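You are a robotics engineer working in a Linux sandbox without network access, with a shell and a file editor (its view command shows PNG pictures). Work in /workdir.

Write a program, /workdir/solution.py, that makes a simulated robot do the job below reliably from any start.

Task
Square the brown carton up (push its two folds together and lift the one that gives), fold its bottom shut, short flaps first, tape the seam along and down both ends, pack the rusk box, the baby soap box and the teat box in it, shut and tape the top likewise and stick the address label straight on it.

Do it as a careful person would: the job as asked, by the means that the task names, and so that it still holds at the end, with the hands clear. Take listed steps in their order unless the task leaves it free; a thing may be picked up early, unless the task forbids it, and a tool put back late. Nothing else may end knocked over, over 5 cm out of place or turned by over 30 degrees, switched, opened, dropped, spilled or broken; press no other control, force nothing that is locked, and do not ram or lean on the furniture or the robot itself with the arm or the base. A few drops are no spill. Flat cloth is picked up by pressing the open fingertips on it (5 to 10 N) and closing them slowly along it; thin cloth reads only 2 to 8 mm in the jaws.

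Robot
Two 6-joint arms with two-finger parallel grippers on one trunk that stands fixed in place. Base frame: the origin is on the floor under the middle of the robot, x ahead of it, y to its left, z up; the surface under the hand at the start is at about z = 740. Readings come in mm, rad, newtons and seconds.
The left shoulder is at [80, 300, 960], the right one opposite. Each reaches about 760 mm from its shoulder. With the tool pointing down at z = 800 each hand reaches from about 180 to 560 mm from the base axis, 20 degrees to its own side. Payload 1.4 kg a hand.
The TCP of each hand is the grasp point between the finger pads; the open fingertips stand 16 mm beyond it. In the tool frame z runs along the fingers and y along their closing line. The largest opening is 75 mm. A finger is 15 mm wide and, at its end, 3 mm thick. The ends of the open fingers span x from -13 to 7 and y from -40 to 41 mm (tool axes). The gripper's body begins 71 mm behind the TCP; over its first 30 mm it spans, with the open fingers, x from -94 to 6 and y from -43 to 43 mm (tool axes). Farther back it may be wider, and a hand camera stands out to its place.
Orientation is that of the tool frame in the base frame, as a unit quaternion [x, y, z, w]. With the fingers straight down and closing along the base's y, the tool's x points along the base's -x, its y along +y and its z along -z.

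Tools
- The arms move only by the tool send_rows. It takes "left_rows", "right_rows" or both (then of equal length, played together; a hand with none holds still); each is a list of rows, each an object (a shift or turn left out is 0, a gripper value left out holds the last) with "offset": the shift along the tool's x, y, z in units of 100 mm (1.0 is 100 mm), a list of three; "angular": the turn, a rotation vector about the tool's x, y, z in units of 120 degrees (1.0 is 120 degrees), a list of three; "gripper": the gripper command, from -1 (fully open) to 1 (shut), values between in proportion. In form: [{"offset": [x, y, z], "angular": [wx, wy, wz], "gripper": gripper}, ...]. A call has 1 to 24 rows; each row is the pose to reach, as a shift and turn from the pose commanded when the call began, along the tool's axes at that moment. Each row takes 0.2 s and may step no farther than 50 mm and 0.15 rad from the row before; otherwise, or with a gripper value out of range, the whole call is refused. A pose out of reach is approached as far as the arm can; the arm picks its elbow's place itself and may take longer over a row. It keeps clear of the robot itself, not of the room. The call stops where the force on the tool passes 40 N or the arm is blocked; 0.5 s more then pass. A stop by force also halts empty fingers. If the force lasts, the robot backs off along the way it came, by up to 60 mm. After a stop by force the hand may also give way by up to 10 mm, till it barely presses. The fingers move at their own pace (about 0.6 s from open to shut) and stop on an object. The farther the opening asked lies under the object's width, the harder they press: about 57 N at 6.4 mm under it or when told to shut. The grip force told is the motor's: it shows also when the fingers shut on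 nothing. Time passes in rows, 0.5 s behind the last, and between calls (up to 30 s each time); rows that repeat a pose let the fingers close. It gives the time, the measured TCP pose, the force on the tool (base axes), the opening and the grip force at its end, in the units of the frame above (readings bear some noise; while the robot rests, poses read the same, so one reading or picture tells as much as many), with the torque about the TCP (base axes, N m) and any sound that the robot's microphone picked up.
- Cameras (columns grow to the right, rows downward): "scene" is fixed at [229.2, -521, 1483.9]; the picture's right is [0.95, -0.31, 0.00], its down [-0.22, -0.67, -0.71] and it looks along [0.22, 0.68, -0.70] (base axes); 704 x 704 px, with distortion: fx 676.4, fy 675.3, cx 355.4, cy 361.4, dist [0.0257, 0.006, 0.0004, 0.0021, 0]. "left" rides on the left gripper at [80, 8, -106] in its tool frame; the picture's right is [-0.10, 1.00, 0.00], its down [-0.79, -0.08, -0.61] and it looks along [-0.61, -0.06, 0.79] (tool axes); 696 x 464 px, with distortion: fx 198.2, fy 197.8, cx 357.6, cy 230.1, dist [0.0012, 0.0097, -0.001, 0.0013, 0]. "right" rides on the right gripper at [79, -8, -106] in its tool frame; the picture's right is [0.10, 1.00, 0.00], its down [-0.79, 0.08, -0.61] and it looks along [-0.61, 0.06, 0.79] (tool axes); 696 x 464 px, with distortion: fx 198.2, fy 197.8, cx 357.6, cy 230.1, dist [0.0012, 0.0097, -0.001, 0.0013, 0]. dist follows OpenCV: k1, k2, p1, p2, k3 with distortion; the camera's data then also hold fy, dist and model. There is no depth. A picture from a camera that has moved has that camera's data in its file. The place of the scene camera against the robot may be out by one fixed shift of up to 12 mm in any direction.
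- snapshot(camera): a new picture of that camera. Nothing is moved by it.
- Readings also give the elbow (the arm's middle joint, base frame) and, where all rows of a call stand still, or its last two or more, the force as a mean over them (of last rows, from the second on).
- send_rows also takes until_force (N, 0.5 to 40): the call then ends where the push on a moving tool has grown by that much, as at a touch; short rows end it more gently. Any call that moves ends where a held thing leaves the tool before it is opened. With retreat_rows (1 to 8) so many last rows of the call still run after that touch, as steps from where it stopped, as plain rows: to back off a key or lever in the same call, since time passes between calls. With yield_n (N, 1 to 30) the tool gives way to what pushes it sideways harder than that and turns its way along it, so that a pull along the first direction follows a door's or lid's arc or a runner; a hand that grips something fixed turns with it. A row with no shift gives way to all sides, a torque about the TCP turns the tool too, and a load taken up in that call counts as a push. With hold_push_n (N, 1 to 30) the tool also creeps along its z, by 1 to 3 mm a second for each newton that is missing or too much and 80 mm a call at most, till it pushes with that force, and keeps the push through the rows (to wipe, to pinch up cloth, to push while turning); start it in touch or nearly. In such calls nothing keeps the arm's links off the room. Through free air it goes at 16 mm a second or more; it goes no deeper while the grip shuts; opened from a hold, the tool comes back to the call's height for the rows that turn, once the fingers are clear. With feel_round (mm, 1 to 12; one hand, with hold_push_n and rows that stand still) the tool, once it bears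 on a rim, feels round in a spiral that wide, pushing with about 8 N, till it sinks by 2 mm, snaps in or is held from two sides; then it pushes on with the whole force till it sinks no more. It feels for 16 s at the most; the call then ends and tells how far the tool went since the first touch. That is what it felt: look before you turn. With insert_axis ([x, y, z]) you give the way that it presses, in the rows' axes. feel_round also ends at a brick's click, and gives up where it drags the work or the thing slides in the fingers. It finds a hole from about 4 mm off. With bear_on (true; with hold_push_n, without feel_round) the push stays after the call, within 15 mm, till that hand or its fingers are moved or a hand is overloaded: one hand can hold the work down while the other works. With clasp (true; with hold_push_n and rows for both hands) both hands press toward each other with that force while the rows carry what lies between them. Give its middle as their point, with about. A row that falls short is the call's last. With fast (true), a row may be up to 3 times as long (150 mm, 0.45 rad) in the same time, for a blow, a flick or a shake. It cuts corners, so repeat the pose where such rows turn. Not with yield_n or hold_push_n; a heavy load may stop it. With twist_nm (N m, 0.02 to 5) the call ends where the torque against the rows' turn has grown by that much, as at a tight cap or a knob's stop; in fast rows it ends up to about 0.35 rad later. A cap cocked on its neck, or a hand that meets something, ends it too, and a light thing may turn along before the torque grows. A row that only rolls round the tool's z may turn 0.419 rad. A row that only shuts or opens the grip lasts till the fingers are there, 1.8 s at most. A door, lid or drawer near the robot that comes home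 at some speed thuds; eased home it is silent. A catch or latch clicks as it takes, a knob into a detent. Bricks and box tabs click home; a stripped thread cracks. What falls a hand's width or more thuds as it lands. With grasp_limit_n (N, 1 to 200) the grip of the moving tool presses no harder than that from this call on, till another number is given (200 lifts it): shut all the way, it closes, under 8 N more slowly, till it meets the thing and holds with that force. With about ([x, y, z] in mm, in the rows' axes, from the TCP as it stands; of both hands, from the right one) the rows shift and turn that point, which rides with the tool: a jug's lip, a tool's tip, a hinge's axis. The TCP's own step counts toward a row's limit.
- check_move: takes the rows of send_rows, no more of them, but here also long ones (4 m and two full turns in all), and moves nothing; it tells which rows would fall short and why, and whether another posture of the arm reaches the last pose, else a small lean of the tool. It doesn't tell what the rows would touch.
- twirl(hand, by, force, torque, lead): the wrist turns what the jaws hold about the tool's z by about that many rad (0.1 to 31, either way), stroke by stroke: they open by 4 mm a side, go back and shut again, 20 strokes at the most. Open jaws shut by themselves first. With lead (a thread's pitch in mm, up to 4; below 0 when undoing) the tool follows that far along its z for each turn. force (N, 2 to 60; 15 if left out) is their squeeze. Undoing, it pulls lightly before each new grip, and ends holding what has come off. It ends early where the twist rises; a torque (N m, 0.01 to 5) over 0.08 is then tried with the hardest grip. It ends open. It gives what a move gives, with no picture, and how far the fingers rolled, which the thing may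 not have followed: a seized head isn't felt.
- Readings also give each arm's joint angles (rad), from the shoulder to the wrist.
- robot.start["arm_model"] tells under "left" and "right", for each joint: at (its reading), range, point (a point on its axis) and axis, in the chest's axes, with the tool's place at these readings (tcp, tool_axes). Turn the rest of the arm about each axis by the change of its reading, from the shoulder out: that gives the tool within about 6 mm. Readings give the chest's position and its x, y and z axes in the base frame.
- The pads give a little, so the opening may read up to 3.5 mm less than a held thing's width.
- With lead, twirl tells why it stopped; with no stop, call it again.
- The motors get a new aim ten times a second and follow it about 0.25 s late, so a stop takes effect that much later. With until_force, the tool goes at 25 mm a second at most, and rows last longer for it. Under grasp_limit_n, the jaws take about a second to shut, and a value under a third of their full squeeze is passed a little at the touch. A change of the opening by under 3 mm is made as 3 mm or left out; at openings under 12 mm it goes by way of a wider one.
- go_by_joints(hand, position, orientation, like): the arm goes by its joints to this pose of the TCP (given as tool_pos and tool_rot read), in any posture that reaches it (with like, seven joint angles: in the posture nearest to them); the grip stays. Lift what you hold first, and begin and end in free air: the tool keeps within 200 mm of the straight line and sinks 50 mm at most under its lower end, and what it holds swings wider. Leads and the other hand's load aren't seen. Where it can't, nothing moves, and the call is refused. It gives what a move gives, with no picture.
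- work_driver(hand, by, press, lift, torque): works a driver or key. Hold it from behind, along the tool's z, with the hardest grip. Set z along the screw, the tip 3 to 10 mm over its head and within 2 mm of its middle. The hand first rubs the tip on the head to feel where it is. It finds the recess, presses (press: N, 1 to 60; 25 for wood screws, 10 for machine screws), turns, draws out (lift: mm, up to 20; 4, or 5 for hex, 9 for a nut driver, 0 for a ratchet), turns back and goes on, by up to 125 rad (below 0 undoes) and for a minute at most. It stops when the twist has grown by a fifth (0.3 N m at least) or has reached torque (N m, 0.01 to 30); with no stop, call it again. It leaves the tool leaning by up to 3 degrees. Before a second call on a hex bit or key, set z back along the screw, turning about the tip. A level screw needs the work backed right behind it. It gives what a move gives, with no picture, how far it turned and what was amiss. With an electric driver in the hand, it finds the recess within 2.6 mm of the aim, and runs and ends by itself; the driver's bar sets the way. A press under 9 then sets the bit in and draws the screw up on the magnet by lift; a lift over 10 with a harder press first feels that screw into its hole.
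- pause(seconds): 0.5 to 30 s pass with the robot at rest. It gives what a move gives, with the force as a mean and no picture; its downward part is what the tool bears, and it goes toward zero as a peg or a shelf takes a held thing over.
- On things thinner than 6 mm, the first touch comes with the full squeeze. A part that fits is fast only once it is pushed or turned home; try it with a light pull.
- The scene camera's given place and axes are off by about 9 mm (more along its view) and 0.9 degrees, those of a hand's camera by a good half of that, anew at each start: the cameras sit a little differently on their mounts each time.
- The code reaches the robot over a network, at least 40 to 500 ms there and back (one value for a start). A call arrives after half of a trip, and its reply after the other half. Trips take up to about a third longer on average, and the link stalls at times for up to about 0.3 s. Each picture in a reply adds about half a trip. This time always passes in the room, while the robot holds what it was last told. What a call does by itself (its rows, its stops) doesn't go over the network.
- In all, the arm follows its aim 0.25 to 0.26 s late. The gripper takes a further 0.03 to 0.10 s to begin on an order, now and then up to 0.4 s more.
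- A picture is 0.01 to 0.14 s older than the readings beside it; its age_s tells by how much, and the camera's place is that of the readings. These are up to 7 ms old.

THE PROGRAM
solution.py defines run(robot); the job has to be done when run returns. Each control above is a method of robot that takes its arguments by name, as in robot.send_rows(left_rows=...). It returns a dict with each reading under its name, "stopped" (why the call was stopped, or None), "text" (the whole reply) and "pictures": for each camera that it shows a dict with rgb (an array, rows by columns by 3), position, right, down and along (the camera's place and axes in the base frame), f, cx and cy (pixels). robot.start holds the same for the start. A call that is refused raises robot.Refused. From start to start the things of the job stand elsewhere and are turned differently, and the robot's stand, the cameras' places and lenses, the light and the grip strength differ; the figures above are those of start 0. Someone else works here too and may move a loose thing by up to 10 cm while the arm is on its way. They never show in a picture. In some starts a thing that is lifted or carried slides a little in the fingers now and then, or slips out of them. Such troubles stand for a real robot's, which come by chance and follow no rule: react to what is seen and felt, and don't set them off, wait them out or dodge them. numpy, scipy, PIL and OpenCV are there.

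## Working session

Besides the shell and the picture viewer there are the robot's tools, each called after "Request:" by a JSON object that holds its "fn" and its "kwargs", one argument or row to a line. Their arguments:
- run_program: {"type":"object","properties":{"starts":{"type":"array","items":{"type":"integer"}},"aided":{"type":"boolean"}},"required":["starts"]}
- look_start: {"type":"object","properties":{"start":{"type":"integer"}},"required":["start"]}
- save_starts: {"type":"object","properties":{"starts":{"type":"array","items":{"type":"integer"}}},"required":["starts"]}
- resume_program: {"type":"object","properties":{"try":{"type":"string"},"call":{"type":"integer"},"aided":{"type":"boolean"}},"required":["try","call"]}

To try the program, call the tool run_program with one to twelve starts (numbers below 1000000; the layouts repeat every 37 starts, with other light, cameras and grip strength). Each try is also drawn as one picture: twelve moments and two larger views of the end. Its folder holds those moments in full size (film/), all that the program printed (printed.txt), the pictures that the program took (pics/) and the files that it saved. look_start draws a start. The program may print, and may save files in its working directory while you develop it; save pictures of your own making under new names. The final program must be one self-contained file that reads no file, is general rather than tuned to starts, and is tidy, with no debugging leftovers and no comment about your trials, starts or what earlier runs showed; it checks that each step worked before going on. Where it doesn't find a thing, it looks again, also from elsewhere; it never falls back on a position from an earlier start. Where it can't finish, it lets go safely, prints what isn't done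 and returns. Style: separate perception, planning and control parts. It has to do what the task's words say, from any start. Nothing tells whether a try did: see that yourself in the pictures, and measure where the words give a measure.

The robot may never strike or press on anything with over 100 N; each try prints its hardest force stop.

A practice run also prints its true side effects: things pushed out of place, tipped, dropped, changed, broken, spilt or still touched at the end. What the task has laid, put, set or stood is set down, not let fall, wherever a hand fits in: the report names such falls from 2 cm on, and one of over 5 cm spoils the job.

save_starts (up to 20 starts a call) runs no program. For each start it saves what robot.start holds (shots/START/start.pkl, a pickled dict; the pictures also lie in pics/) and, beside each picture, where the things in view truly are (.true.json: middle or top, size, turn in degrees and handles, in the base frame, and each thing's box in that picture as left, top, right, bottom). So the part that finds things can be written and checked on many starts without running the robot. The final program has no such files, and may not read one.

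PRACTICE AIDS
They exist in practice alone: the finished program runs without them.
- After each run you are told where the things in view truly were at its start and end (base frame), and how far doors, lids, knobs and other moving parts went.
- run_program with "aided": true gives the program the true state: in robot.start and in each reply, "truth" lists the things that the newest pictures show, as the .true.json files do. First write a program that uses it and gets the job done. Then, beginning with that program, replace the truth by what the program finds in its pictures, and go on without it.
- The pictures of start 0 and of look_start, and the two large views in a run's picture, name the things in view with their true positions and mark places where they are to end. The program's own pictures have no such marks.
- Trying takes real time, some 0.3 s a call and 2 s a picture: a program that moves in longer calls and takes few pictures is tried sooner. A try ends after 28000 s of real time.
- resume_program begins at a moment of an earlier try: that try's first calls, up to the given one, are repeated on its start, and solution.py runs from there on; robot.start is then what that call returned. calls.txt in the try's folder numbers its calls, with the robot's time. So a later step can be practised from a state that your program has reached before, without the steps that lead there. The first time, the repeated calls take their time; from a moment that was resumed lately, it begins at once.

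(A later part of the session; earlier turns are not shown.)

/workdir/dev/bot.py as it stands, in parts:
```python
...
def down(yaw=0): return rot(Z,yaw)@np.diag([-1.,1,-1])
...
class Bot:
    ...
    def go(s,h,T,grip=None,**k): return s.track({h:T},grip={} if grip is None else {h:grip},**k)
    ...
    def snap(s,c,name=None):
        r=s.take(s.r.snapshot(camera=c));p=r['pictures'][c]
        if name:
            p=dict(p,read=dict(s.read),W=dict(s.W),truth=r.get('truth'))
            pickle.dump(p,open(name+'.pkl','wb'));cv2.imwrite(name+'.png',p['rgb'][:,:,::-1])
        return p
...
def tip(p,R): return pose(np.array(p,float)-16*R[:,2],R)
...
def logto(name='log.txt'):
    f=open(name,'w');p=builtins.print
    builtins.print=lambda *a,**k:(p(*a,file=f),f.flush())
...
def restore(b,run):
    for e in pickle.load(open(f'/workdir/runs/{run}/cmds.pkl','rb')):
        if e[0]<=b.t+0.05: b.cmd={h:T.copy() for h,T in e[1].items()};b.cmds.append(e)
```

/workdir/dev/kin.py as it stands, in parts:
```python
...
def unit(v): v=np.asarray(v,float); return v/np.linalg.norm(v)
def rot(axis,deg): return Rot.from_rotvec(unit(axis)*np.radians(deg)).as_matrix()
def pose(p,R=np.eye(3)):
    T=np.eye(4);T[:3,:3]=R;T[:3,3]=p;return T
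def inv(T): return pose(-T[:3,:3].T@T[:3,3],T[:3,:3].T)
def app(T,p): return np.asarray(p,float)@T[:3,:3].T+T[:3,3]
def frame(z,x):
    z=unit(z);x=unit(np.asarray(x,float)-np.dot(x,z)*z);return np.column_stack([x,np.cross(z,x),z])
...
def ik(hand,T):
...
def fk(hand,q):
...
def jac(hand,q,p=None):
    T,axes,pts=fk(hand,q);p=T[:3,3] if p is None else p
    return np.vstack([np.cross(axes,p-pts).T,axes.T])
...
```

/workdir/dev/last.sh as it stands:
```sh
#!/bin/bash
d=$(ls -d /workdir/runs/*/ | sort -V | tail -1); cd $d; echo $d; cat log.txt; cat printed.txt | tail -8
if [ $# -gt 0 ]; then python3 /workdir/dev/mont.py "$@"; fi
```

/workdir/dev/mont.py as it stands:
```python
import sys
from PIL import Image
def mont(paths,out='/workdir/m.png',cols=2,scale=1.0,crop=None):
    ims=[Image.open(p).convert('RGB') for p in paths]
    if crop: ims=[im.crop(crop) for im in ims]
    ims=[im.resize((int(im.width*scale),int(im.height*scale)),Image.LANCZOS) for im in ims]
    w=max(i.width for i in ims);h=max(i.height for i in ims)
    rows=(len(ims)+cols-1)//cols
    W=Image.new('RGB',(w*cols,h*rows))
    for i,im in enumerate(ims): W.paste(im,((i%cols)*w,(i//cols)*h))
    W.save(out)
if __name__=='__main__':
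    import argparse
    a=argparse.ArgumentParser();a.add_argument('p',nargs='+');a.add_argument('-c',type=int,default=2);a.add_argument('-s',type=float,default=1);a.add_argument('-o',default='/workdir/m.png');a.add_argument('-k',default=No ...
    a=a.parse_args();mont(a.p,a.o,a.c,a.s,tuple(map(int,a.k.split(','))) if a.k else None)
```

Request:
{"fn": "run_program", "kwargs": {
  "starts": [6],
  "aided": true
}}

```text
start 6: the program ran to its end; ended at 47 s after 24 calls; force stops 0; side effects: tape gun is still touched; picture: runs/014_start6/film.png
truly, at the start (base frame, mm): brown carton middle [386.0, -45.0, 742.0], turned -90.0 degrees; rusk box middle [286.0, 178.0, 760.0], turned -86.0 degrees; brown carton inside top [341.0, -45.0, 818.0], turned -90.0 degrees; baby soap box middle [391.0, 177.0, 756.0], turned -88.0 degrees; teat box middle [388.0, 361.0, 760.0], turned -171.0 degrees; address label middle [520.0, 190.0, 815.0], turned -90.0 degrees; brown carton left bottom flap middle [301.0, -10.0, 748.0], turned to 0.0 degrees (shut 90.0, open 0.0); brown carton front bottom flap middle [297.0, -45.0, 742.0], turned to 0.0 degrees (shut 90.0, open 0.0); brown carton left wall middle [386.0, -10.0, 748.0], turned to 2.0 degrees (shut 90.0, open 0.0); brown carton back bottom flap middle [297.0, -195.0, 751.0], turned to 0.0 degrees (shut 90.0, open 0.0); brown carton back wall middle [386.0, -195.0, 751.0], turned to 178.0 degrees (shut 90.0, open 0.0); brown carton left top flap middle [471.0, -10.0, 748.0], turned to 0.0 degrees (shut 90.0, open 0.0); brown carton right bottom flap middle [301.0, -230.0, 744.0], turned to -0.0 degrees (shut 90.0, open 0.0); brown carton front top flap middle [475.0, -45.0, 742.0], turned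 to 0.0 degrees (shut 90.0, open 0.0); brown carton right wall middle [386.0, -230.0, 744.0], turned to 2.0 degrees (shut 90.0, open 0.0); label feeder middle [546.0, 190.0, 777.0], turned -90.0 degrees
truly, at the end (base frame, mm): brown carton middle [386.0, -45.0, 742.0], turned -90.0 degrees; rusk box middle [286.0, 178.0, 760.0], turned -86.0 degrees; brown carton inside top [341.0, -45.0, 819.0], turned -90.0 degrees; baby soap box middle [391.0, 177.0, 756.0], turned -88.0 degrees; teat box middle [388.0, 361.0, 760.0], turned -171.0 degrees; address label middle [520.0, 190.0, 815.0], turned -90.0 degrees; blue tape gun middle [412.0, -343.0, 935.0], turned 144.0 degrees; brown carton right wall middle [386.0, -230.0, 744.0], turned to 2.0 degrees (shut 90.0, open 0.0); brown carton back wall middle [386.0, -195.0, 751.0], turned to 178.0 degrees (shut 90.0, open 0.0); brown carton back top flap middle [475.0, -195.0, 751.0], turned to 0.0 degrees (shut 90.0, open 0.0); brown carton right bottom flap middle [301.0, -230.0, 744.0], turned to -0.0 degrees (shut 90.0, open 0.0); brown carton back bottom flap middle [297.0, -195.0, 751.0], turned to 0.0 degrees (shut 90.0, open 0.0); label feeder middle [546.0, 190.0, 777.0], turned -90.0 degrees; brown carton left bottom flap middle [301.0, -10.0, 748.0], turned to 0.0 degrees (shut 90.0, open 0.0); brown carton left wall middle [386.0, -10.0, 748.0], turned to 2.0 degrees (shut 90.0, open 0.0); brown carton front top flap middle [475.0, -45.0, 742.0], turned to -0.0 degrees (shut 90.0, open 0.0)
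truly, parts that move: brown carton left bottom flap turns from 90 (shut) to 0 (open) degrees: 0 at the start, 0 to 0 on the way, 0 at the end; brown carton front bottom flap turns from 90 (shut) to 0 (open) degrees: 0 at the start, 0 to 0 on the way, -0 at the end; brown carton left wall turns from 90 (shut) to 0 (open) degrees: 2 at the start, 2 to 2 on the way, 2 at the end; brown carton back bottom flap turns from 90 (shut) to 0 (open) degrees: 0 at the start, 0 to 0 on the way, 0 at the end; brown carton back wall turns from 90 (shut) to 0 (open) degrees: 178 at the start, 178 to 178 on the way, 178 at the end; brown carton left top flap turns from 90 (shut) to 0 (open) degrees: 0 at the start, 0 to 0 on the way, 0 at the end; brown carton right bottom flap turns from 90 (shut) to 0 (open) degrees: -0 at the start, -0 to -0 on the way, -0 at the end; brown carton front top flap turns from 90 (shut) to 0 (open) degrees: 0 at the start, 0 to 0 on the way, -0 at the end
```

```bash
/workdir/dev/last.sh a2.png a4.png a5.png s.png -c 2 -s 0.8
```

```text
/workdir/runs/014_start6/
[10.1] grip | R [ 340.1 -461.6  763.5] err [-0.5 -1.2  1.5] 0.3d F [-0.3  0.4  2.5] w 21.8
 [415.0, -448.0, 769.0] -7.0 0 [[320.0, -453.0, 769.0]] [307.0, 125.0, 58.0] [740.0, 798.0]
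[12.2] lift | R [ 336.6 -460.8  789.6] err [-4.  -0.4 -2.4] 1.0d F [-0.8  1.4 -5.8] w 21.8
 [411.0, -447.0, 792.0] -7.0 2 [[316.0, -452.0, 795.0]] [307.0, 125.0, 58.0] [759.0, 825.0]
 [395.0, -425.0, 794.0] -96.0 3 [[388.0, -331.0, 794.0]] [307.0, 125.0, 58.0] [760.0, 829.0]
[20.2] down | R [ 386.3 -354.2  765. ] err [-3.   2.6  3. ] 0.9d F [-7.3  0.6  7.8] w 21.8
 [396.0, -425.0, 771.0] -96.0 3 [[389.0, -330.0, 770.0]] [307.0, 125.0, 58.0] [736.0, 805.0]
 [394.0, -425.0, 769.0] -96.0 0 [[387.0, -330.0, 769.0]] [307.0, 125.0, 58.0] [740.0, 798.0]
[35.5] grip | R [ 380.9 -389.8  762.1] err [ 0.3 -0.4  0.1] 0.1d F [-1.2  0.7  3.9] w 22.0
 [394.0, -425.0, 769.0] -96.0 0 [[387.0, -330.0, 769.0]] [307.0, 125.0, 58.0] [740.0, 798.0]
[39.0] lift | R [ 379.2 -385.3  818.7] err [-1.4  4.1 -3.3] 1.5d F [ 0.8  0.3 -6.4] w 22.0
 [391.0, -421.0, 822.0] -97.0 3 [[385.0, -326.0, 826.0]] [307.0, 125.0, 58.0] [786.0, 858.0]
[ 0.2 -0.  -0. ]
[45.9] upright | R [ 415.3 -328.1  982.5] err [ -4.7   1.9 -17.5] 4.6d F [0.8 1.2 0.5] w 22.0
 [412.0, -343.0, 935.0] 144.0 85 [[419.0, -332.0, 1030.0]] [307.0, 125.0, 58.0] [775.0, 1096.0]
```

View /workdir/m.png

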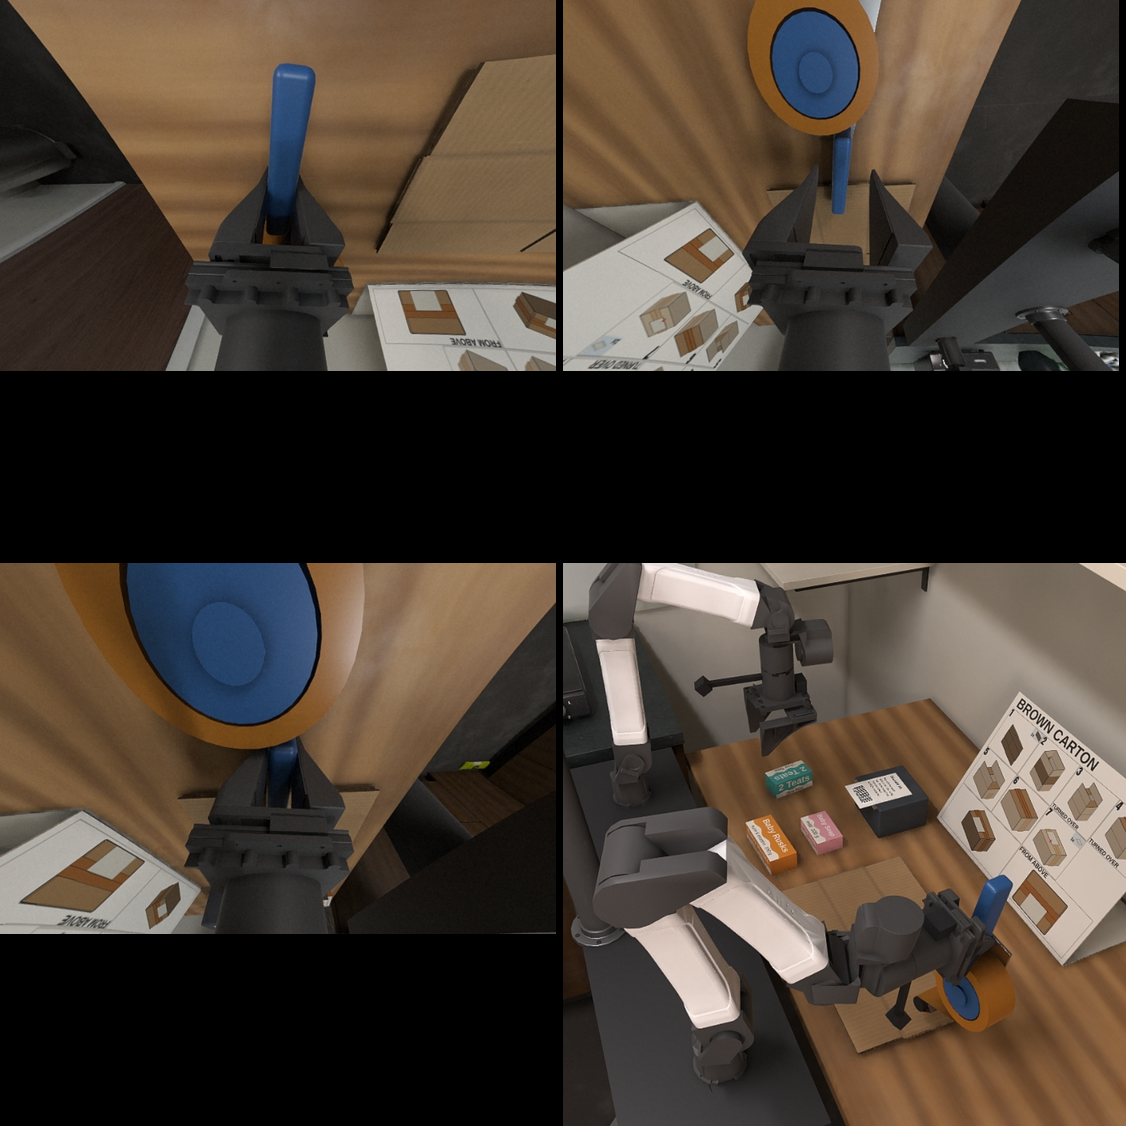

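```bash
cd /workdir; tail -4 runs/014_start6/calls.txt; cat >> dev/bot.py <<'E'
KQ=np.array([300,300,300,14,14.5,12.])
def lean(h,T,loads):
    """command for true pose T while the tool exerts forces [(F,point)]"""
    q,_=ik(h,T);tau=sum(jac(h,q,np.asarray(p,float))[:3].T@np.asarray(F,float)/1000 for F,p in loads)
    return fk(h,q+tau/KQ)[0]
def wrist(b,h): return (ik(h,b.cmd[h])[0]-b.q[h])*KQ
ROLLER=np.array([141,-47,0.]);GRIP=pose((-34,-17,-7),down(180));GCOM=np.array([30,0,0.])
def gunat(c,beta,u):
    u=unit(u);t=np.cross(Z,u);B=np.radians(beta)
    R=frame(-u,-Z*np.cos(B)+t*np.sin(B));return pose(np.array(c,float)-R@ROLLER,R)
def guncmd(c,beta,u,F=(0,0,0)):
    G=gunat(c,beta,u);return lean('right',G@GRIP,[(3.8*Z,app(G,GCOM)),(F,c)])
def gunlog(b,tag=''):
    G=b.read['right']@inv(GRIP);t=b.truth.get('blue tape gun')
    print(f'[{b.t:.0f}] {tag} roller',app(G,ROLLER),'nose',G[:3,0]*57.3,'axis',G[:3,2]*57.3,'F',b.F['right'],'tq',np.round(wrist(b,'right')[3:]*10,1),'true-read',np.array(t['centre'])-G[:3,3],np.array(t['handles'][0])-app(G,(-93.7,-16.9,0)),[l for l in b.last['text'].split('\n') if not l.startswith(('left','right','chest','t:'))])
E
cat > solution.py <<'E'
import sys; sys.path.insert(0,'/workdir/dev')
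from bot import *
def run(robot):
    logto();b=Bot(robot);restore(b,'014_start6')
    RL=rot(X,-10)@down(-90);u=X
    b.go('left',tip((420,-10,830),RL),grip=75);b.go('left',tip((420,-10,745),RL),step=8)
    b.go('right',guncmd((400,-280,800),10,u));b.snap('left','l0');gunlog(b,'air')
    b.go('right',guncmd((400,-280,772),10,u),step=5);gunlog(b,'near')
    for f in (0,1,2,4,6):
        b.go('right',guncmd((400,-280,764),10,u,(0,0,-f)),step=3);gunlog(b,f)
    b.snap('left','l1')
    for y in (-270,-260,-240,-220,-200,-180):
        b.go('right',guncmd((400,y,764),10,u,(0,0,-6)),step=4);gunlog(b,y)
    b.snap('left','l2');b.snap('scene','s2')
    b.go('right',guncmd((400,-170,800),10,u),step=4);gunlog(b,'lift');b.snap('left','l3');b.snap('scene','s3')
    for be in (25,40,55,70,85):
        b.go('right',guncmd((400,-170,800+max(0,be-40)),be,u),step=6,turn=.05);gunlog(b,be);b.snap('scene',f's{be}')
    b.snap('left','l4')
E
```

```text
21 40.5 s send_rows
22 45.9 s send_rows
23 46.3 s snapshot
24 46.9 s snapshot
```

Request:
{"fn": "resume_program", "kwargs": {
  "try": "runs/014_start6",
  "call": 23,
  "aided": true
}}

```text
start 6: the program crashed; ended at 56 s after 4 calls; force stops 0; side effects: carton left is still touched; tape gun is still touched; picture: runs/015_start6/film.png
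truly, at the start (base frame, mm): brown carton middle [386.0, -45.0, 742.0], turned -90.0 degrees; rusk box middle [286.0, 178.0, 760.0], turned -86.0 degrees; brown carton inside top [341.0, -45.0, 818.0], turned -90.0 degrees; baby soap box middle [391.0, 177.0, 756.0], turned -88.0 degrees; teat box middle [388.0, 361.0, 760.0], turned -171.0 degrees; address label middle [520.0, 190.0, 815.0], turned -90.0 degrees; brown carton left bottom flap middle [301.0, -10.0, 748.0], turned to 0.0 degrees (shut 90.0, open 0.0); brown carton front bottom flap middle [297.0, -45.0, 742.0], turned to 0.0 degrees (shut 90.0, open 0.0); brown carton left wall middle [386.0, -10.0, 748.0], turned to 2.0 degrees (shut 90.0, open 0.0); brown carton back bottom flap middle [297.0, -195.0, 751.0], turned to 0.0 degrees (shut 90.0, open 0.0); brown carton back wall middle [386.0, -195.0, 751.0], turned to 178.0 degrees (shut 90.0, open 0.0); brown carton left top flap middle [471.0, -10.0, 748.0], turned to 0.0 degrees (shut 90.0, open 0.0); brown carton right bottom flap middle [301.0, -230.0, 744.0], turned to -0.0 degrees (shut 90.0, open 0.0); brown carton front top flap middle [475.0, -45.0, 742.0], turned to 0.0 degrees (shut 90.0, open 0.0); brown carton right wall middle [386.0, -230.0, 744.0], turned to 2.0 degrees (shut 90.0, open 0.0); label feeder middle [546.0, 190.0, 777.0], turned -90.0 degrees
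truly, at the end (base frame, mm): brown carton middle [386.0, -45.0, 742.0], turned -90.0 degrees; rusk box middle [286.0, 178.0, 760.0], turned -86.0 degrees; brown carton inside top [341.0, -45.0, 818.0], turned -90.0 degrees; baby soap box middle [391.0, 177.0, 756.0], turned -88.0 degrees; teat box middle [388.0, 361.0, 760.0], turned -171.0 degrees; address label middle [520.0, 190.0, 815.0], turned -90.0 degrees; brown carton left wall middle [386.0, -10.0, 748.0], turned to 2.0 degrees (shut 90.0, open 0.0); brown carton left top flap middle [471.0, -10.0, 748.0], turned to 0.0 degrees (shut 90.0, open 0.0); blue tape gun middle [402.0, -349.0, 916.0], turned 97.0 degrees; brown carton front top flap middle [475.0, -45.0, 742.0], turned to 0.0 degrees (shut 90.0, open 0.0); brown carton left bottom flap middle [301.0, -10.0, 748.0], turned to 0.0 degrees (shut 90.0, open 0.0); brown carton front bottom flap middle [297.0, -45.0, 742.0], turned to 0.0 degrees (shut 90.0, open 0.0); brown carton back wall middle [386.0, -195.0, 751.0], turned to 178.0 degrees (shut 90.0, open 0.0); brown carton back top flap middle [475.0, -195.0, 751.0], turned to 0.0 degrees (shut 90.0, open 0.0); brown carton back bottom flap middle [297.0, -195.0, 751.0], turned to 0.0 degrees (shut 90.0, open 0.0); brown carton right wall middle [386.0, -230.0, 744.0], turned to 2.0 degrees (shut 90.0, open 0.0)
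truly, parts that move: brown carton left bottom flap turns from 90 (shut) to 0 (open) degrees: 0 at the start, 0 to 0 on the way, 0 at the end; brown carton front bottom flap turns from 90 (shut) to 0 (open) degrees: 0 at the start, 0 to 0 on the way, 0 at the end; brown carton left wall turns from 90 (shut) to 0 (open) degrees: 2 at the start, 2 to 2 on the way, 2 at the end; brown carton back bottom flap turns from 90 (shut) to 0 (open) degrees: 0 at the start, 0 to 0 on the way, 0 at the end; brown carton back wall turns from 90 (shut) to 0 (open) degrees: 178 at the start, 178 to 178 on the way, 178 at the end; brown carton left top flap turns from 90 (shut) to 0 (open) degrees: 0 at the start, 0 to 0 on the way, 0 at the end; brown carton right bottom flap turns from 90 (shut) to 0 (open) degrees: -0 at the start, -0 to -0 on the way, -0 at the end; brown carton front top flap turns from 90 (shut) to 0 (open) degrees: 0 at the start, 0 to 0 on the way, 0 at the end
```

```bash
/workdir/dev/last.sh s2.png s3.png s55.png s85.png -c 4 -s 1.2 -k 330,340,660,680
```

```text
/workdir/runs/015_start6/
[55] air roller [ 396.9 -280.6  798.2] nose [ -0.6   9.8 -56.4] axis [-57.3  -0.2   0.6] F [-1.2 -1.3  2. ] tq [-11.3   1.1   0.5] true-read [  3.6   2.1 -13.1] [  5.7  -1.4 -13.3] ['taken']
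Traceback (most recent call last):

  File "<frozen runpy>", line 203, in _run_module_as_main

  File "<frozen runpy>", line 88, in _run_code


  File "solution.py", line 8, in run
    b.go('right',guncmd((400,-280,772),10,u),step=5);gunlog(b,'near')
    ~~~~^^^^^^^^^^^^^^^^^^^^^^^^^^^^^^^^^^^^^^^^^^^^

  File "/workdir/dev/bot.py", line 61, in go
    def go(s,h,T,grip=None,**k): return s.track({h:T},grip={} if grip is None else {h:grip},**k)
                                        ~~~~~~~^^^^^^^^^^^^^^^^^^^^^^^^^^^^^^^^^^^^^^^^^^^^^^^^^

  File "/workdir/dev/bot.py", line 60, in track
    return s.play(paths,grip,**k)
           ~~~~~~^^^^^^^^^^^^^^^^

  File "/workdir/dev/bot.py", line 41, in play
    if m[i][0]<0: raise RuntimeError(f'out of reach {h} {i} {m[i]} {p[i][:3,3]} {np.degrees(ik(h,p[i])[0])}')
                  ^^^^^^^^^^^^^^^^^^^^^^^^^^^^^^^^^^^^^^^^^^^^^^^^^^^^^^^^^^^^^^^^^^^^^^^^^^^^^^^^^^^^^^^^^^^

RuntimeError: out of reach right 5 (np.float64(-0.036580638296332735), 3) [ 410.2 -340.7  956.1] [-14.7   3.7 172.4 -90.1  75.3  10. ]
Traceback (most recent call last):
  File "/workdir/dev/mont.py", line 15, in <module>
    a=a.parse_args();mont(a.p,a.o,a.c,a.s,tuple(map(int,a.k.split(','))) if a.k else None)
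                     ~~~~^^^^^^^^^^^^^^^^^^^^^^^^^^^^^^^^^^^^^^^^^^^^^^^^^^^^^^^^^^^^^^^^^
  File "/workdir/dev/mont.py", line 4, in mont
    ims=[Image.open(p).convert('RGB') for p in paths]
         ~~~~~~~~~~^^^
FileNotFoundError: [Errno 2] No such file or directory: 's2.png'
```

View /workdir/m.png

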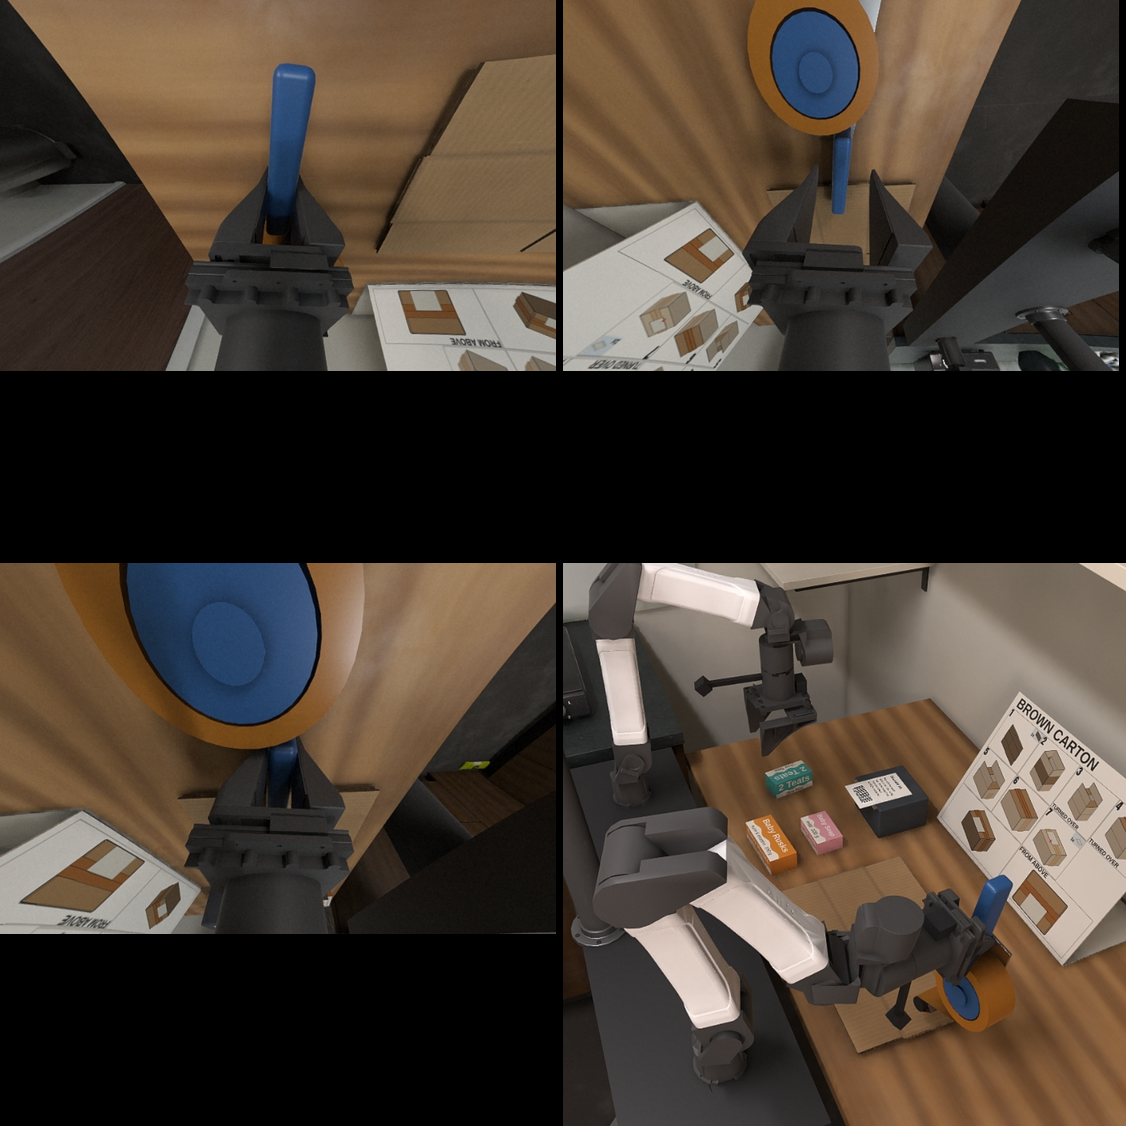

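```bash
cd /workdir; ls; ls runs; wc -l dev/*.py; cat dev/kin.py
```

```text
dev
m.png
m2.png
pics
runs
shots
solution.py
start0
003_start6
004_start6
005_start6
006_start6
007_start6
008_start6
009_start6
010_start6
011_start6
012_start6
013_start6
014_start6
015_start6
  109 dev/bot.py
   72 dev/kin.py
   15 dev/mont.py
   29 dev/vis.py
  225 total
import numpy as np
from scipy.spatial.transform import Rotation as Rot
X,Y,Z=np.eye(3)
def unit(v): v=np.asarray(v,float); return v/np.linalg.norm(v)
def rot(axis,deg): return Rot.from_rotvec(unit(axis)*np.radians(deg)).as_matrix()
def pose(p,R=np.eye(3)):
    T=np.eye(4);T[:3,:3]=R;T[:3,3]=p;return T
def inv(T): return pose(-T[:3,:3].T@T[:3,3],T[:3,:3].T)
def app(T,p): return np.asarray(p,float)@T[:3,:3].T+T[:3,3]
def frame(z,x):
    z=unit(z);x=unit(np.asarray(x,float)-np.dot(x,z)*z);return np.column_stack([x,np.cross(z,x),z])
SIDE={'left':1,'right':-1}
UP,FORE,WR,HAND,OFF=264.0,252.2,74.0,166.3,44.0
LO=np.array([-2.583,-1.536,0.035,-1.536,0.035,-2.059]);HI=np.array([3.019,2.059,3.054,1.536,3.107,2.059])
BEND=1.9113-np.pi/2-np.arctan2(25.2,250.95)
def ik(hand,T):
    s=SIDE[hand];R=T[:3,:3]
    w=T[:3,3]-HAND*R[:,2]-OFF*R[:,0]-np.array([60,300*s,960.])
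    az=np.arctan2(w[1],w[0]);r=np.array([np.cos(az),np.sin(az),0]);n=np.cross(Z,r)
    z=R[:,2];pitch=np.arctan2(z@r,z[2])%(2*np.pi)   # from up, toward r
    if pitch>1.5*np.pi+0.5: pitch-=2*np.pi
    d=np.sin(pitch)*r+np.cos(pitch)*Z
    yaw=np.arcsin(np.clip(z@n,-1,1))
    a=w-WR*d-20*r;ar,az_=a@r,a[2];D=np.hypot(ar,az_)
    c=(D*D-UP*UP-FORE*FORE)/(2*UP*FORE);short=max(0,D-UP-FORE)
    e=np.arccos(np.clip(c,-1,1))
    q1=np.arctan2(ar,az_)-np.arctan2(FORE*np.sin(e),UP+FORE*np.cos(e))
    q2=e+BEND;q3=pitch-q1-q2
    x0=np.cross(n,d);y0=np.cross(z,x0)
    roll=np.arctan2(R[:,0]@y0,R[:,0]@x0)
    return np.array([-s*az,q1,q2,q3,np.pi/2+s*yaw,-s*roll]),short
def margin(hand,T):
    q,short=ik(hand,T)
    m=np.minimum(q-LO,HI-q); m[2]=min(m[2],q[2]-BEND)
    return (-short/100 if short>0 else m.min()),int(m.argmin())
def links(hand,T):
    q,_=ik(hand,T);s=SIDE[hand];az=-s*q[0];r=np.array([np.cos(az),np.sin(az),0])
    sh=np.array([60,300*s,960.])+20*r
    f=lambda a:np.sin(a)*r+np.cos(a)*Z
    el=sh+UP*f(q[1]);w4=el+FORE*f(q[1]+q[2]-BEND);w5=w4+WR*f(q[1]+q[2]+q[3])
    return sh,el,w4,w5
def fk(hand,q):
    s=SIDE[hand];az=-s*q[0];r=np.array([np.cos(az),np.sin(az),0]);n=np.cross(Z,r)
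    base=np.array([60,300*s,960.]);sh=base+20*r
    f=lambda a:np.sin(a)*r+np.cos(a)*Z
    el=sh+UP*f(q[1]);w4=el+FORE*f(q[1]+q[2]-BEND);d=f(q[1]+q[2]+q[3]);w5=w4+WR*d
    yaw=s*(q[4]-np.pi/2);z=np.cos(yaw)*d+np.sin(yaw)*n
    x0=np.cross(n,d);y0=np.cross(z,x0);roll=-s*q[5];x=np.cos(roll)*x0+np.sin(roll)*y0
    T=pose(w5+HAND*z+OFF*x,np.column_stack([x,np.cross(z,x),z]))
    axes=np.array([-s*Z,n,n,n,s*np.cross(d,n),-s*z]);pts=np.array([base,sh,el,w4,w5,w5])
    return T,axes,pts
def jac(hand,q,p=None):
    T,axes,pts=fk(hand,q);p=T[:3,3] if p is None else p
    return np.vstack([np.cross(axes,p-pts).T,axes.T])
def hand_points(w=0.0):
    P=[]
    for z,hy,x0 in ((16,1.5,-8),(5,3.5,-13),(-10,6.5,-20),(-25,12,-33),(-40,18,-52),(-55,24,-78),(-70,24,-94)):
        for sy in (-1,1):
            for x in np.linspace(x0,7,4): P+=[(x,sy*(w/2+hy),z),(x,sy*w/2,z)]
    for z in (-71,-86,-101):
        for x in np.linspace(-94,6,6):
            for y in np.linspace(-50,50,5): P.append((x,y,z))
    for z in (-120,-145,-170,-195):
        for a in np.arange(8)*np.pi/4: P.append((-44+33*np.cos(a),33*np.sin(a),z))
    for x in (10,35,60): P.append((x,0,-125+x/6))
    for dx in (-14,14):
        for dy in (-20,20):
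            for dz in (-14,14): P.append((86+dx,dy,-114+dz))
    return np.array(P,float)
def box_dist(P,T,half):
    d=np.abs(app(inv(T),P))-half
    return np.linalg.norm(np.maximum(d,0),axis=-1)+np.minimum(d.max(-1),0)
```

```bash
cd /workdir; cat dev/bot.py; cat solution.py; cat dev/vis.py; cat dev/last.sh
```

```text
import numpy as np, pickle, cv2, os, json
from kin import *
np.set_printoptions(precision=1,suppress=True,linewidth=200)
HANDS=('left','right')
def down(yaw=0): return rot(Z,yaw)@np.diag([-1.,1,-1])
def interp(A,B,f):
    w=Rot.from_matrix(A[:3,:3].T@B[:3,:3]).as_rotvec()
    return pose(A[:3,3]+f*(B[:3,3]-A[:3,3]),A[:3,:3]@Rot.from_rotvec(w*f).as_matrix())
def gap(A,B): return np.linalg.norm(A[:3,3]-B[:3,3]),np.linalg.norm(Rot.from_matrix(A[:3,:3].T@B[:3,:3]).as_rotvec())
class Bot:
    def __init__(s,robot):
        s.r=robot;s.cmds=[];s.cmd={};s.read={};s.truth={};s.n=0;s.log=[];s.F={};s.W={};s.q={};s.Tq={};s.G={}
        s.take(robot.start)
        for h in HANDS:
            if h not in s.read: s.take(robot.pause(seconds=0.5))
            s.cmd[h]=s.read[h].copy()
    def take(s,r):
        s.last=r
        for h in HANDS:
            if h+'_tool_pos' in r:
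                s.read[h]=pose(r[h+'_tool_pos'],Rot.from_quat(r[h+'_tool_rot']).as_matrix())
                s.F[h]=np.array(r.get(h+'_mean force',r[h+'_contact_force']));s.W[h]=r[h+'_width'];s.q[h]=np.delete(r[h+'_joint angles'],2);s.Tq[h]=np.array(r[h+'_wrist_torque']);s.G[h]=r[h+'_grip_force']
        if 't' in r: s.t=r['t']
        for t in r.get('truth') or []: s.truth[t['name'].replace('brown carton ','')]=t
        return r
    def rows(s,h,Ts,grip=None):
        out=[];I=inv(s.cmd[h])
        for T in Ts:
            D=I@T
            d=dict(offset=(D[:3,3]/100).tolist(),angular=(Rot.from_matrix(D[:3,:3]).as_rotvec()/np.radians(120)).tolist())
            if grip is not None: d['gripper']=float(np.clip(1-2*grip/75,-1,1))
            out.append(d)
        return out
    def note(s):
        s.cmds.append((s.t,{h:T.copy() for h,T in s.cmd.items()}));pickle.dump(s.cmds,open('cmds.pkl','wb'))
    def play(s,paths,grip={},**k):
        n=max(len(p) for p in paths.values())
        paths={h:list(p)+[p[-1]]*(n-len(p)) for h,p in paths.items()}
        for h,p in paths.items():
            m=[margin(h,T) for T in p];i=int(np.argmin([a[0] for a in m]))
            if m[i][0]<0: raise RuntimeError(f'out of reach {h} {i} {m[i]} {p[i][:3,3]} {np.degrees(ik(h,p[i])[0])}')
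        for i in range(0,n,24):
            r=s.take(s.r.send_rows(**{h+'_rows':s.rows(h,p[i:i+24],grip.get(h)) for h,p in paths.items()},**k))
            if r['stopped']:
                print('STOP',r['stopped'])
                for h in paths: s.cmd[h]=s.read[h].copy()
                s.note();return r
            for h,p in paths.items(): s.cmd[h]=p[i:i+24][-1].copy()
            s.log.append({h:(s.cmd[h].copy(),s.read[h].copy(),s.q[h],s.F[h],s.Tq[h]) for h in paths});pickle.dump(s.log,open('data.pkl','wb'));s.note()
        return r
    def track(s,goals,step=30,turn=0.12,grip={},**k):
        """goals: hand -> list of waypoints (equal length)"""
        goals={h:(g if isinstance(g,list) else [g]) for h,g in goals.items()}
        paths={h:[] for h in goals};prev={h:s.cmd[h] for h in goals}
        for j in range(max(len(g) for g in goals.values())):
            nx={h:g[min(j,len(g)-1)] for h,g in goals.items()}
            n=max(1,int(np.ceil(max(max(gap(prev[h],nx[h])[0]/step,gap(prev[h],nx[h])[1]/turn) for h in goals))))
            for h in goals: paths[h]+=[interp(prev[h],nx[h],(i+1)/n) for i in range(n)]
            prev=nx
        return s.play(paths,grip,**k)
    def go(s,h,T,grip=None,**k): return s.track({h:T},grip={} if grip is None else {h:grip},**k)
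    def shift(s,h,d,**k):
        T=s.cmd[h].copy();T[:3,3]+=d;return s.go(h,T,**k)
    def joints(s,h,T):
        r=s.take(s.r.go_by_joints(hand=h,position=T[:3,3].tolist(),orientation=Rot.from_matrix(T[:3,:3]).as_quat().tolist()));s.cmd[h]=T.copy();s.note();return r
    def grip(s,h,w,**k): return s.play({h:[s.cmd[h]]},{h:w},**k)
    def pause(s,t=0.5): return s.take(s.r.pause(seconds=t))
    def snap(s,c,name=None):
        r=s.take(s.r.snapshot(camera=c));p=r['pictures'][c]
        if name:
            p=dict(p,read=dict(s.read),W=dict(s.W),truth=r.get('truth'))
            pickle.dump(p,open(name+'.pkl','wb'));cv2.imwrite(name+'.png',p['rgb'][:,:,::-1])
        return p
    def show(s,tag='',hands=HANDS):
        print(f'[{s.t:.1f}] {tag}',*[f"| {h[0].upper()} {s.read[h][:3,3]} err {s.read[h][:3,3]-s.cmd[h][:3,3]} {np.degrees(gap(s.read[h],s.cmd[h])[1]):.1f}d F {s.F[h]} w {s.W[h]}" for h in hands])
    def state(s,tag='',name=None,cam='scene'):
        s.truth={k:v for k,v in s.truth.items() if 'flap' not in k and 'wall' not in k}
        s.snap(cam,name);T=s.truth
        ab=lambda k:''.join(w[0] for w in k.split()[:2])
        print(f'[{s.t:.1f}] {tag}',*[f"{ab(k)}={T[k]['now']:.0f}" for k in sorted(T) if 'now' in T[k] and ('flap' in k or 'wall' in k)],*[f"{k}:{T[k]['centre']} y{T[k]['yaw']} t{T[k]['tilt']}" for k in ('brown carton','blue tape gun') if k in T])
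def tip(p,R): return pose(np.array(p,float)-16*R[:,2],R)
import builtins
def logto(name='log.txt'):
    f=open(name,'w');p=builtins.print
    builtins.print=lambda *a,**k:(p(*a,file=f),f.flush())
def tipof(T): return T[:3,3]+16*T[:3,2]
def brief(b,tag='',hands=HANDS,keys=('wall',)):
    T={t['name'].replace('brown carton ',''):t for t in (b.last.get('truth') or [])}
    ab=lambda k:''.join(w[0] for w in k.split()[:2])
    c=T.get('brown carton')
    print(f'[{b.t:.0f}] {tag}',*[f"| {h[0].upper()} tip{tipof(b.read[h])} e{tipof(b.read[h])-tipof(b.cmd[h])} F{b.F[h]}" for h in hands],'|',*[f"{ab(k)}={T[k]['now']:.1f}" for k in sorted(T) if any(w in k for w in keys)],(f"{c['centre']} y{c['yaw']} t{c['tilt']}" if c else ''))
def restore(b,run):
    for e in pickle.load(open(f'/workdir/runs/{run}/cmds.pkl','rb')):
        if e[0]<=b.t+0.05: b.cmd={h:T.copy() for h,T in e[1].items()};b.cmds.append(e)
KQ=np.array([300,300,300,14,14.5,12.])
def lean(h,T,loads):
    """command for true pose T while the tool exerts forces [(F,point)]"""
    q,_=ik(h,T);tau=sum(jac(h,q,np.asarray(p,float))[:3].T@np.asarray(F,float)/1000 for F,p in loads)
    return fk(h,q+tau/KQ)[0]
def wrist(b,h): return (ik(h,b.cmd[h])[0]-b.q[h])*KQ
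ROLLER=np.array([141,-47,0.]);GRIP=pose((-34,-17,-7),down(180));GCOM=np.array([30,0,0.])
def gunat(c,beta,u):
    u=unit(u);t=np.cross(Z,u);B=np.radians(beta)
    R=frame(-u,-Z*np.cos(B)+t*np.sin(B));return pose(np.array(c,float)-R@ROLLER,R)
def guncmd(c,beta,u,F=(0,0,0)):
    G=gunat(c,beta,u);return lean('right',G@GRIP,[(3.8*Z,app(G,GCOM)),(F,c)])
def gunlog(b,tag=''):
    G=b.read['right']@inv(GRIP);t=b.truth.get('blue tape gun')
    print(f'[{b.t:.0f}] {tag} roller',app(G,ROLLER),'nose',G[:3,0]*57.3,'axis',G[:3,2]*57.3,'F',b.F['right'],'tq',np.round(wrist(b,'right')[3:]*10,1),'true-read',np.array(t['centre'])-G[:3,3],np.array(t['handles'][0])-app(G,(-93.7,-16.9,0)),[l for l in b.last['text'].split('\n') if not l.startswith(('left','right','chest','t:'))])
import sys; sys.path.insert(0,'/workdir/dev')
from bot import *
def run(robot):
    logto();b=Bot(robot);restore(b,'014_start6')
    RL=rot(X,-10)@down(-90);u=X
    b.go('left',tip((420,-10,830),RL),grip=75);b.go('left',tip((420,-10,745),RL),step=8)
    b.go('right',guncmd((400,-280,800),10,u));b.snap('left','l0');gunlog(b,'air')
    b.go('right',guncmd((400,-280,772),10,u),step=5);gunlog(b,'near')
    for f in (0,1,2,4,6):
        b.go('right',guncmd((400,-280,764),10,u,(0,0,-f)),step=3);gunlog(b,f)
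    b.snap('left','l1')
    for y in (-270,-260,-240,-220,-200,-180):
        b.go('right',guncmd((400,y,764),10,u,(0,0,-6)),step=4);gunlog(b,y)
    b.snap('left','l2');b.snap('scene','s2')
    b.go('right',guncmd((400,-170,800),10,u),step=4);gunlog(b,'lift');b.snap('left','l3');b.snap('scene','s3')
    for be in (25,40,55,70,85):
        b.go('right',guncmd((400,-170,800+max(0,be-40)),be,u),step=6,turn=.05);gunlog(b,be);b.snap('scene',f's{be}')
    b.snap('left','l4')
import numpy as np, cv2, pickle
from kin import *
def load(p): return pickle.load(open(p,'rb'))
def campose(p):
    R=np.column_stack([p['right'],p['down'],p['along']]);u,_,vt=np.linalg.svd(R);return pose(p['position'],u@vt)
def Kof(p): return np.array([[p['f'],0,p['cx']],[0,p.get('fy',p['f']),p['cy']],[0,0,1.]])
def project(p,P,C=None):
    C=campose(p) if C is None else C
    c=app(inv(C),P);z=np.maximum(c[...,2],1e-3);x=c[...,0]/z;y=c[...,1]/z;k1,k2,p1,p2,k3=p['dist'];r=x*x+y*y
    g=1+k1*r+k2*r*r+k3*r**3
    return np.stack([p['f']*(x*g+2*p1*x*y+p2*(r+2*x*x))+p['cx'],p['fy']*(y*g+p1*(r+2*y*y)+2*p2*x*y)+p['cy']],-1)
def rays(p,uv,C=None):
    C=campose(p) if C is None else C
    n=cv2.undistortPointsIter(np.asarray(uv,float).reshape(-1,1,2),Kof(p),np.array(p['dist']),None,None,(3,50,1e-9)).reshape(-1,2)
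    d=np.c_[n,np.ones(len(n))]@C[:3,:3].T;return d/np.linalg.norm(d,axis=1)[:,None]
def onplane(p,uv,z,C=None):
    C=campose(p) if C is None else C
    d=rays(p,uv,C);return C[:3,3]+d*((z-C[2,3])/d[:,2])[:,None]
def ortho(p,T,xr,yr,res=0.5,C=None,grid=None):
    xs=np.arange(xr[0],xr[1],res);ys=np.arange(yr[1],yr[0],-res);gx,gy=np.meshgrid(xs,ys)
    uv=project(p,app(T,np.stack([gx,gy,0*gx],-1)),C).astype(np.float32)
    im=cv2.remap(p['rgb'],uv[...,0],uv[...,1],cv2.INTER_CUBIC)
    if grid:
        for x in np.arange(np.ceil(xr[0]/grid)*grid,xr[1],grid):
            u=int((x-xr[0])/res);cv2.putText(im,f'{x:.0f}',(u+2,12),0,0.4,(255,255,0))
            for y in np.arange(np.ceil(yr[0]/grid)*grid,yr[1],grid):
                v=int((yr[1]-y)/res);cv2.drawMarker(im,(u,v),(0,255,0),0,5);cv2.putText(im,f'{y:.0f}',(2,v-2),0,0.4,(255,255,0))
    return im
def save(name,im): cv2.imwrite(name,np.ascontiguousarray(im[:,:,::-1]))
#!/bin/bash
d=$(ls -d /workdir/runs/*/ | sort -V | tail -1); cd $d; echo $d; cat log.txt; cat printed.txt | tail -8
if [ $# -gt 0 ]; then python3 /workdir/dev/mont.py "$@"; fi
```

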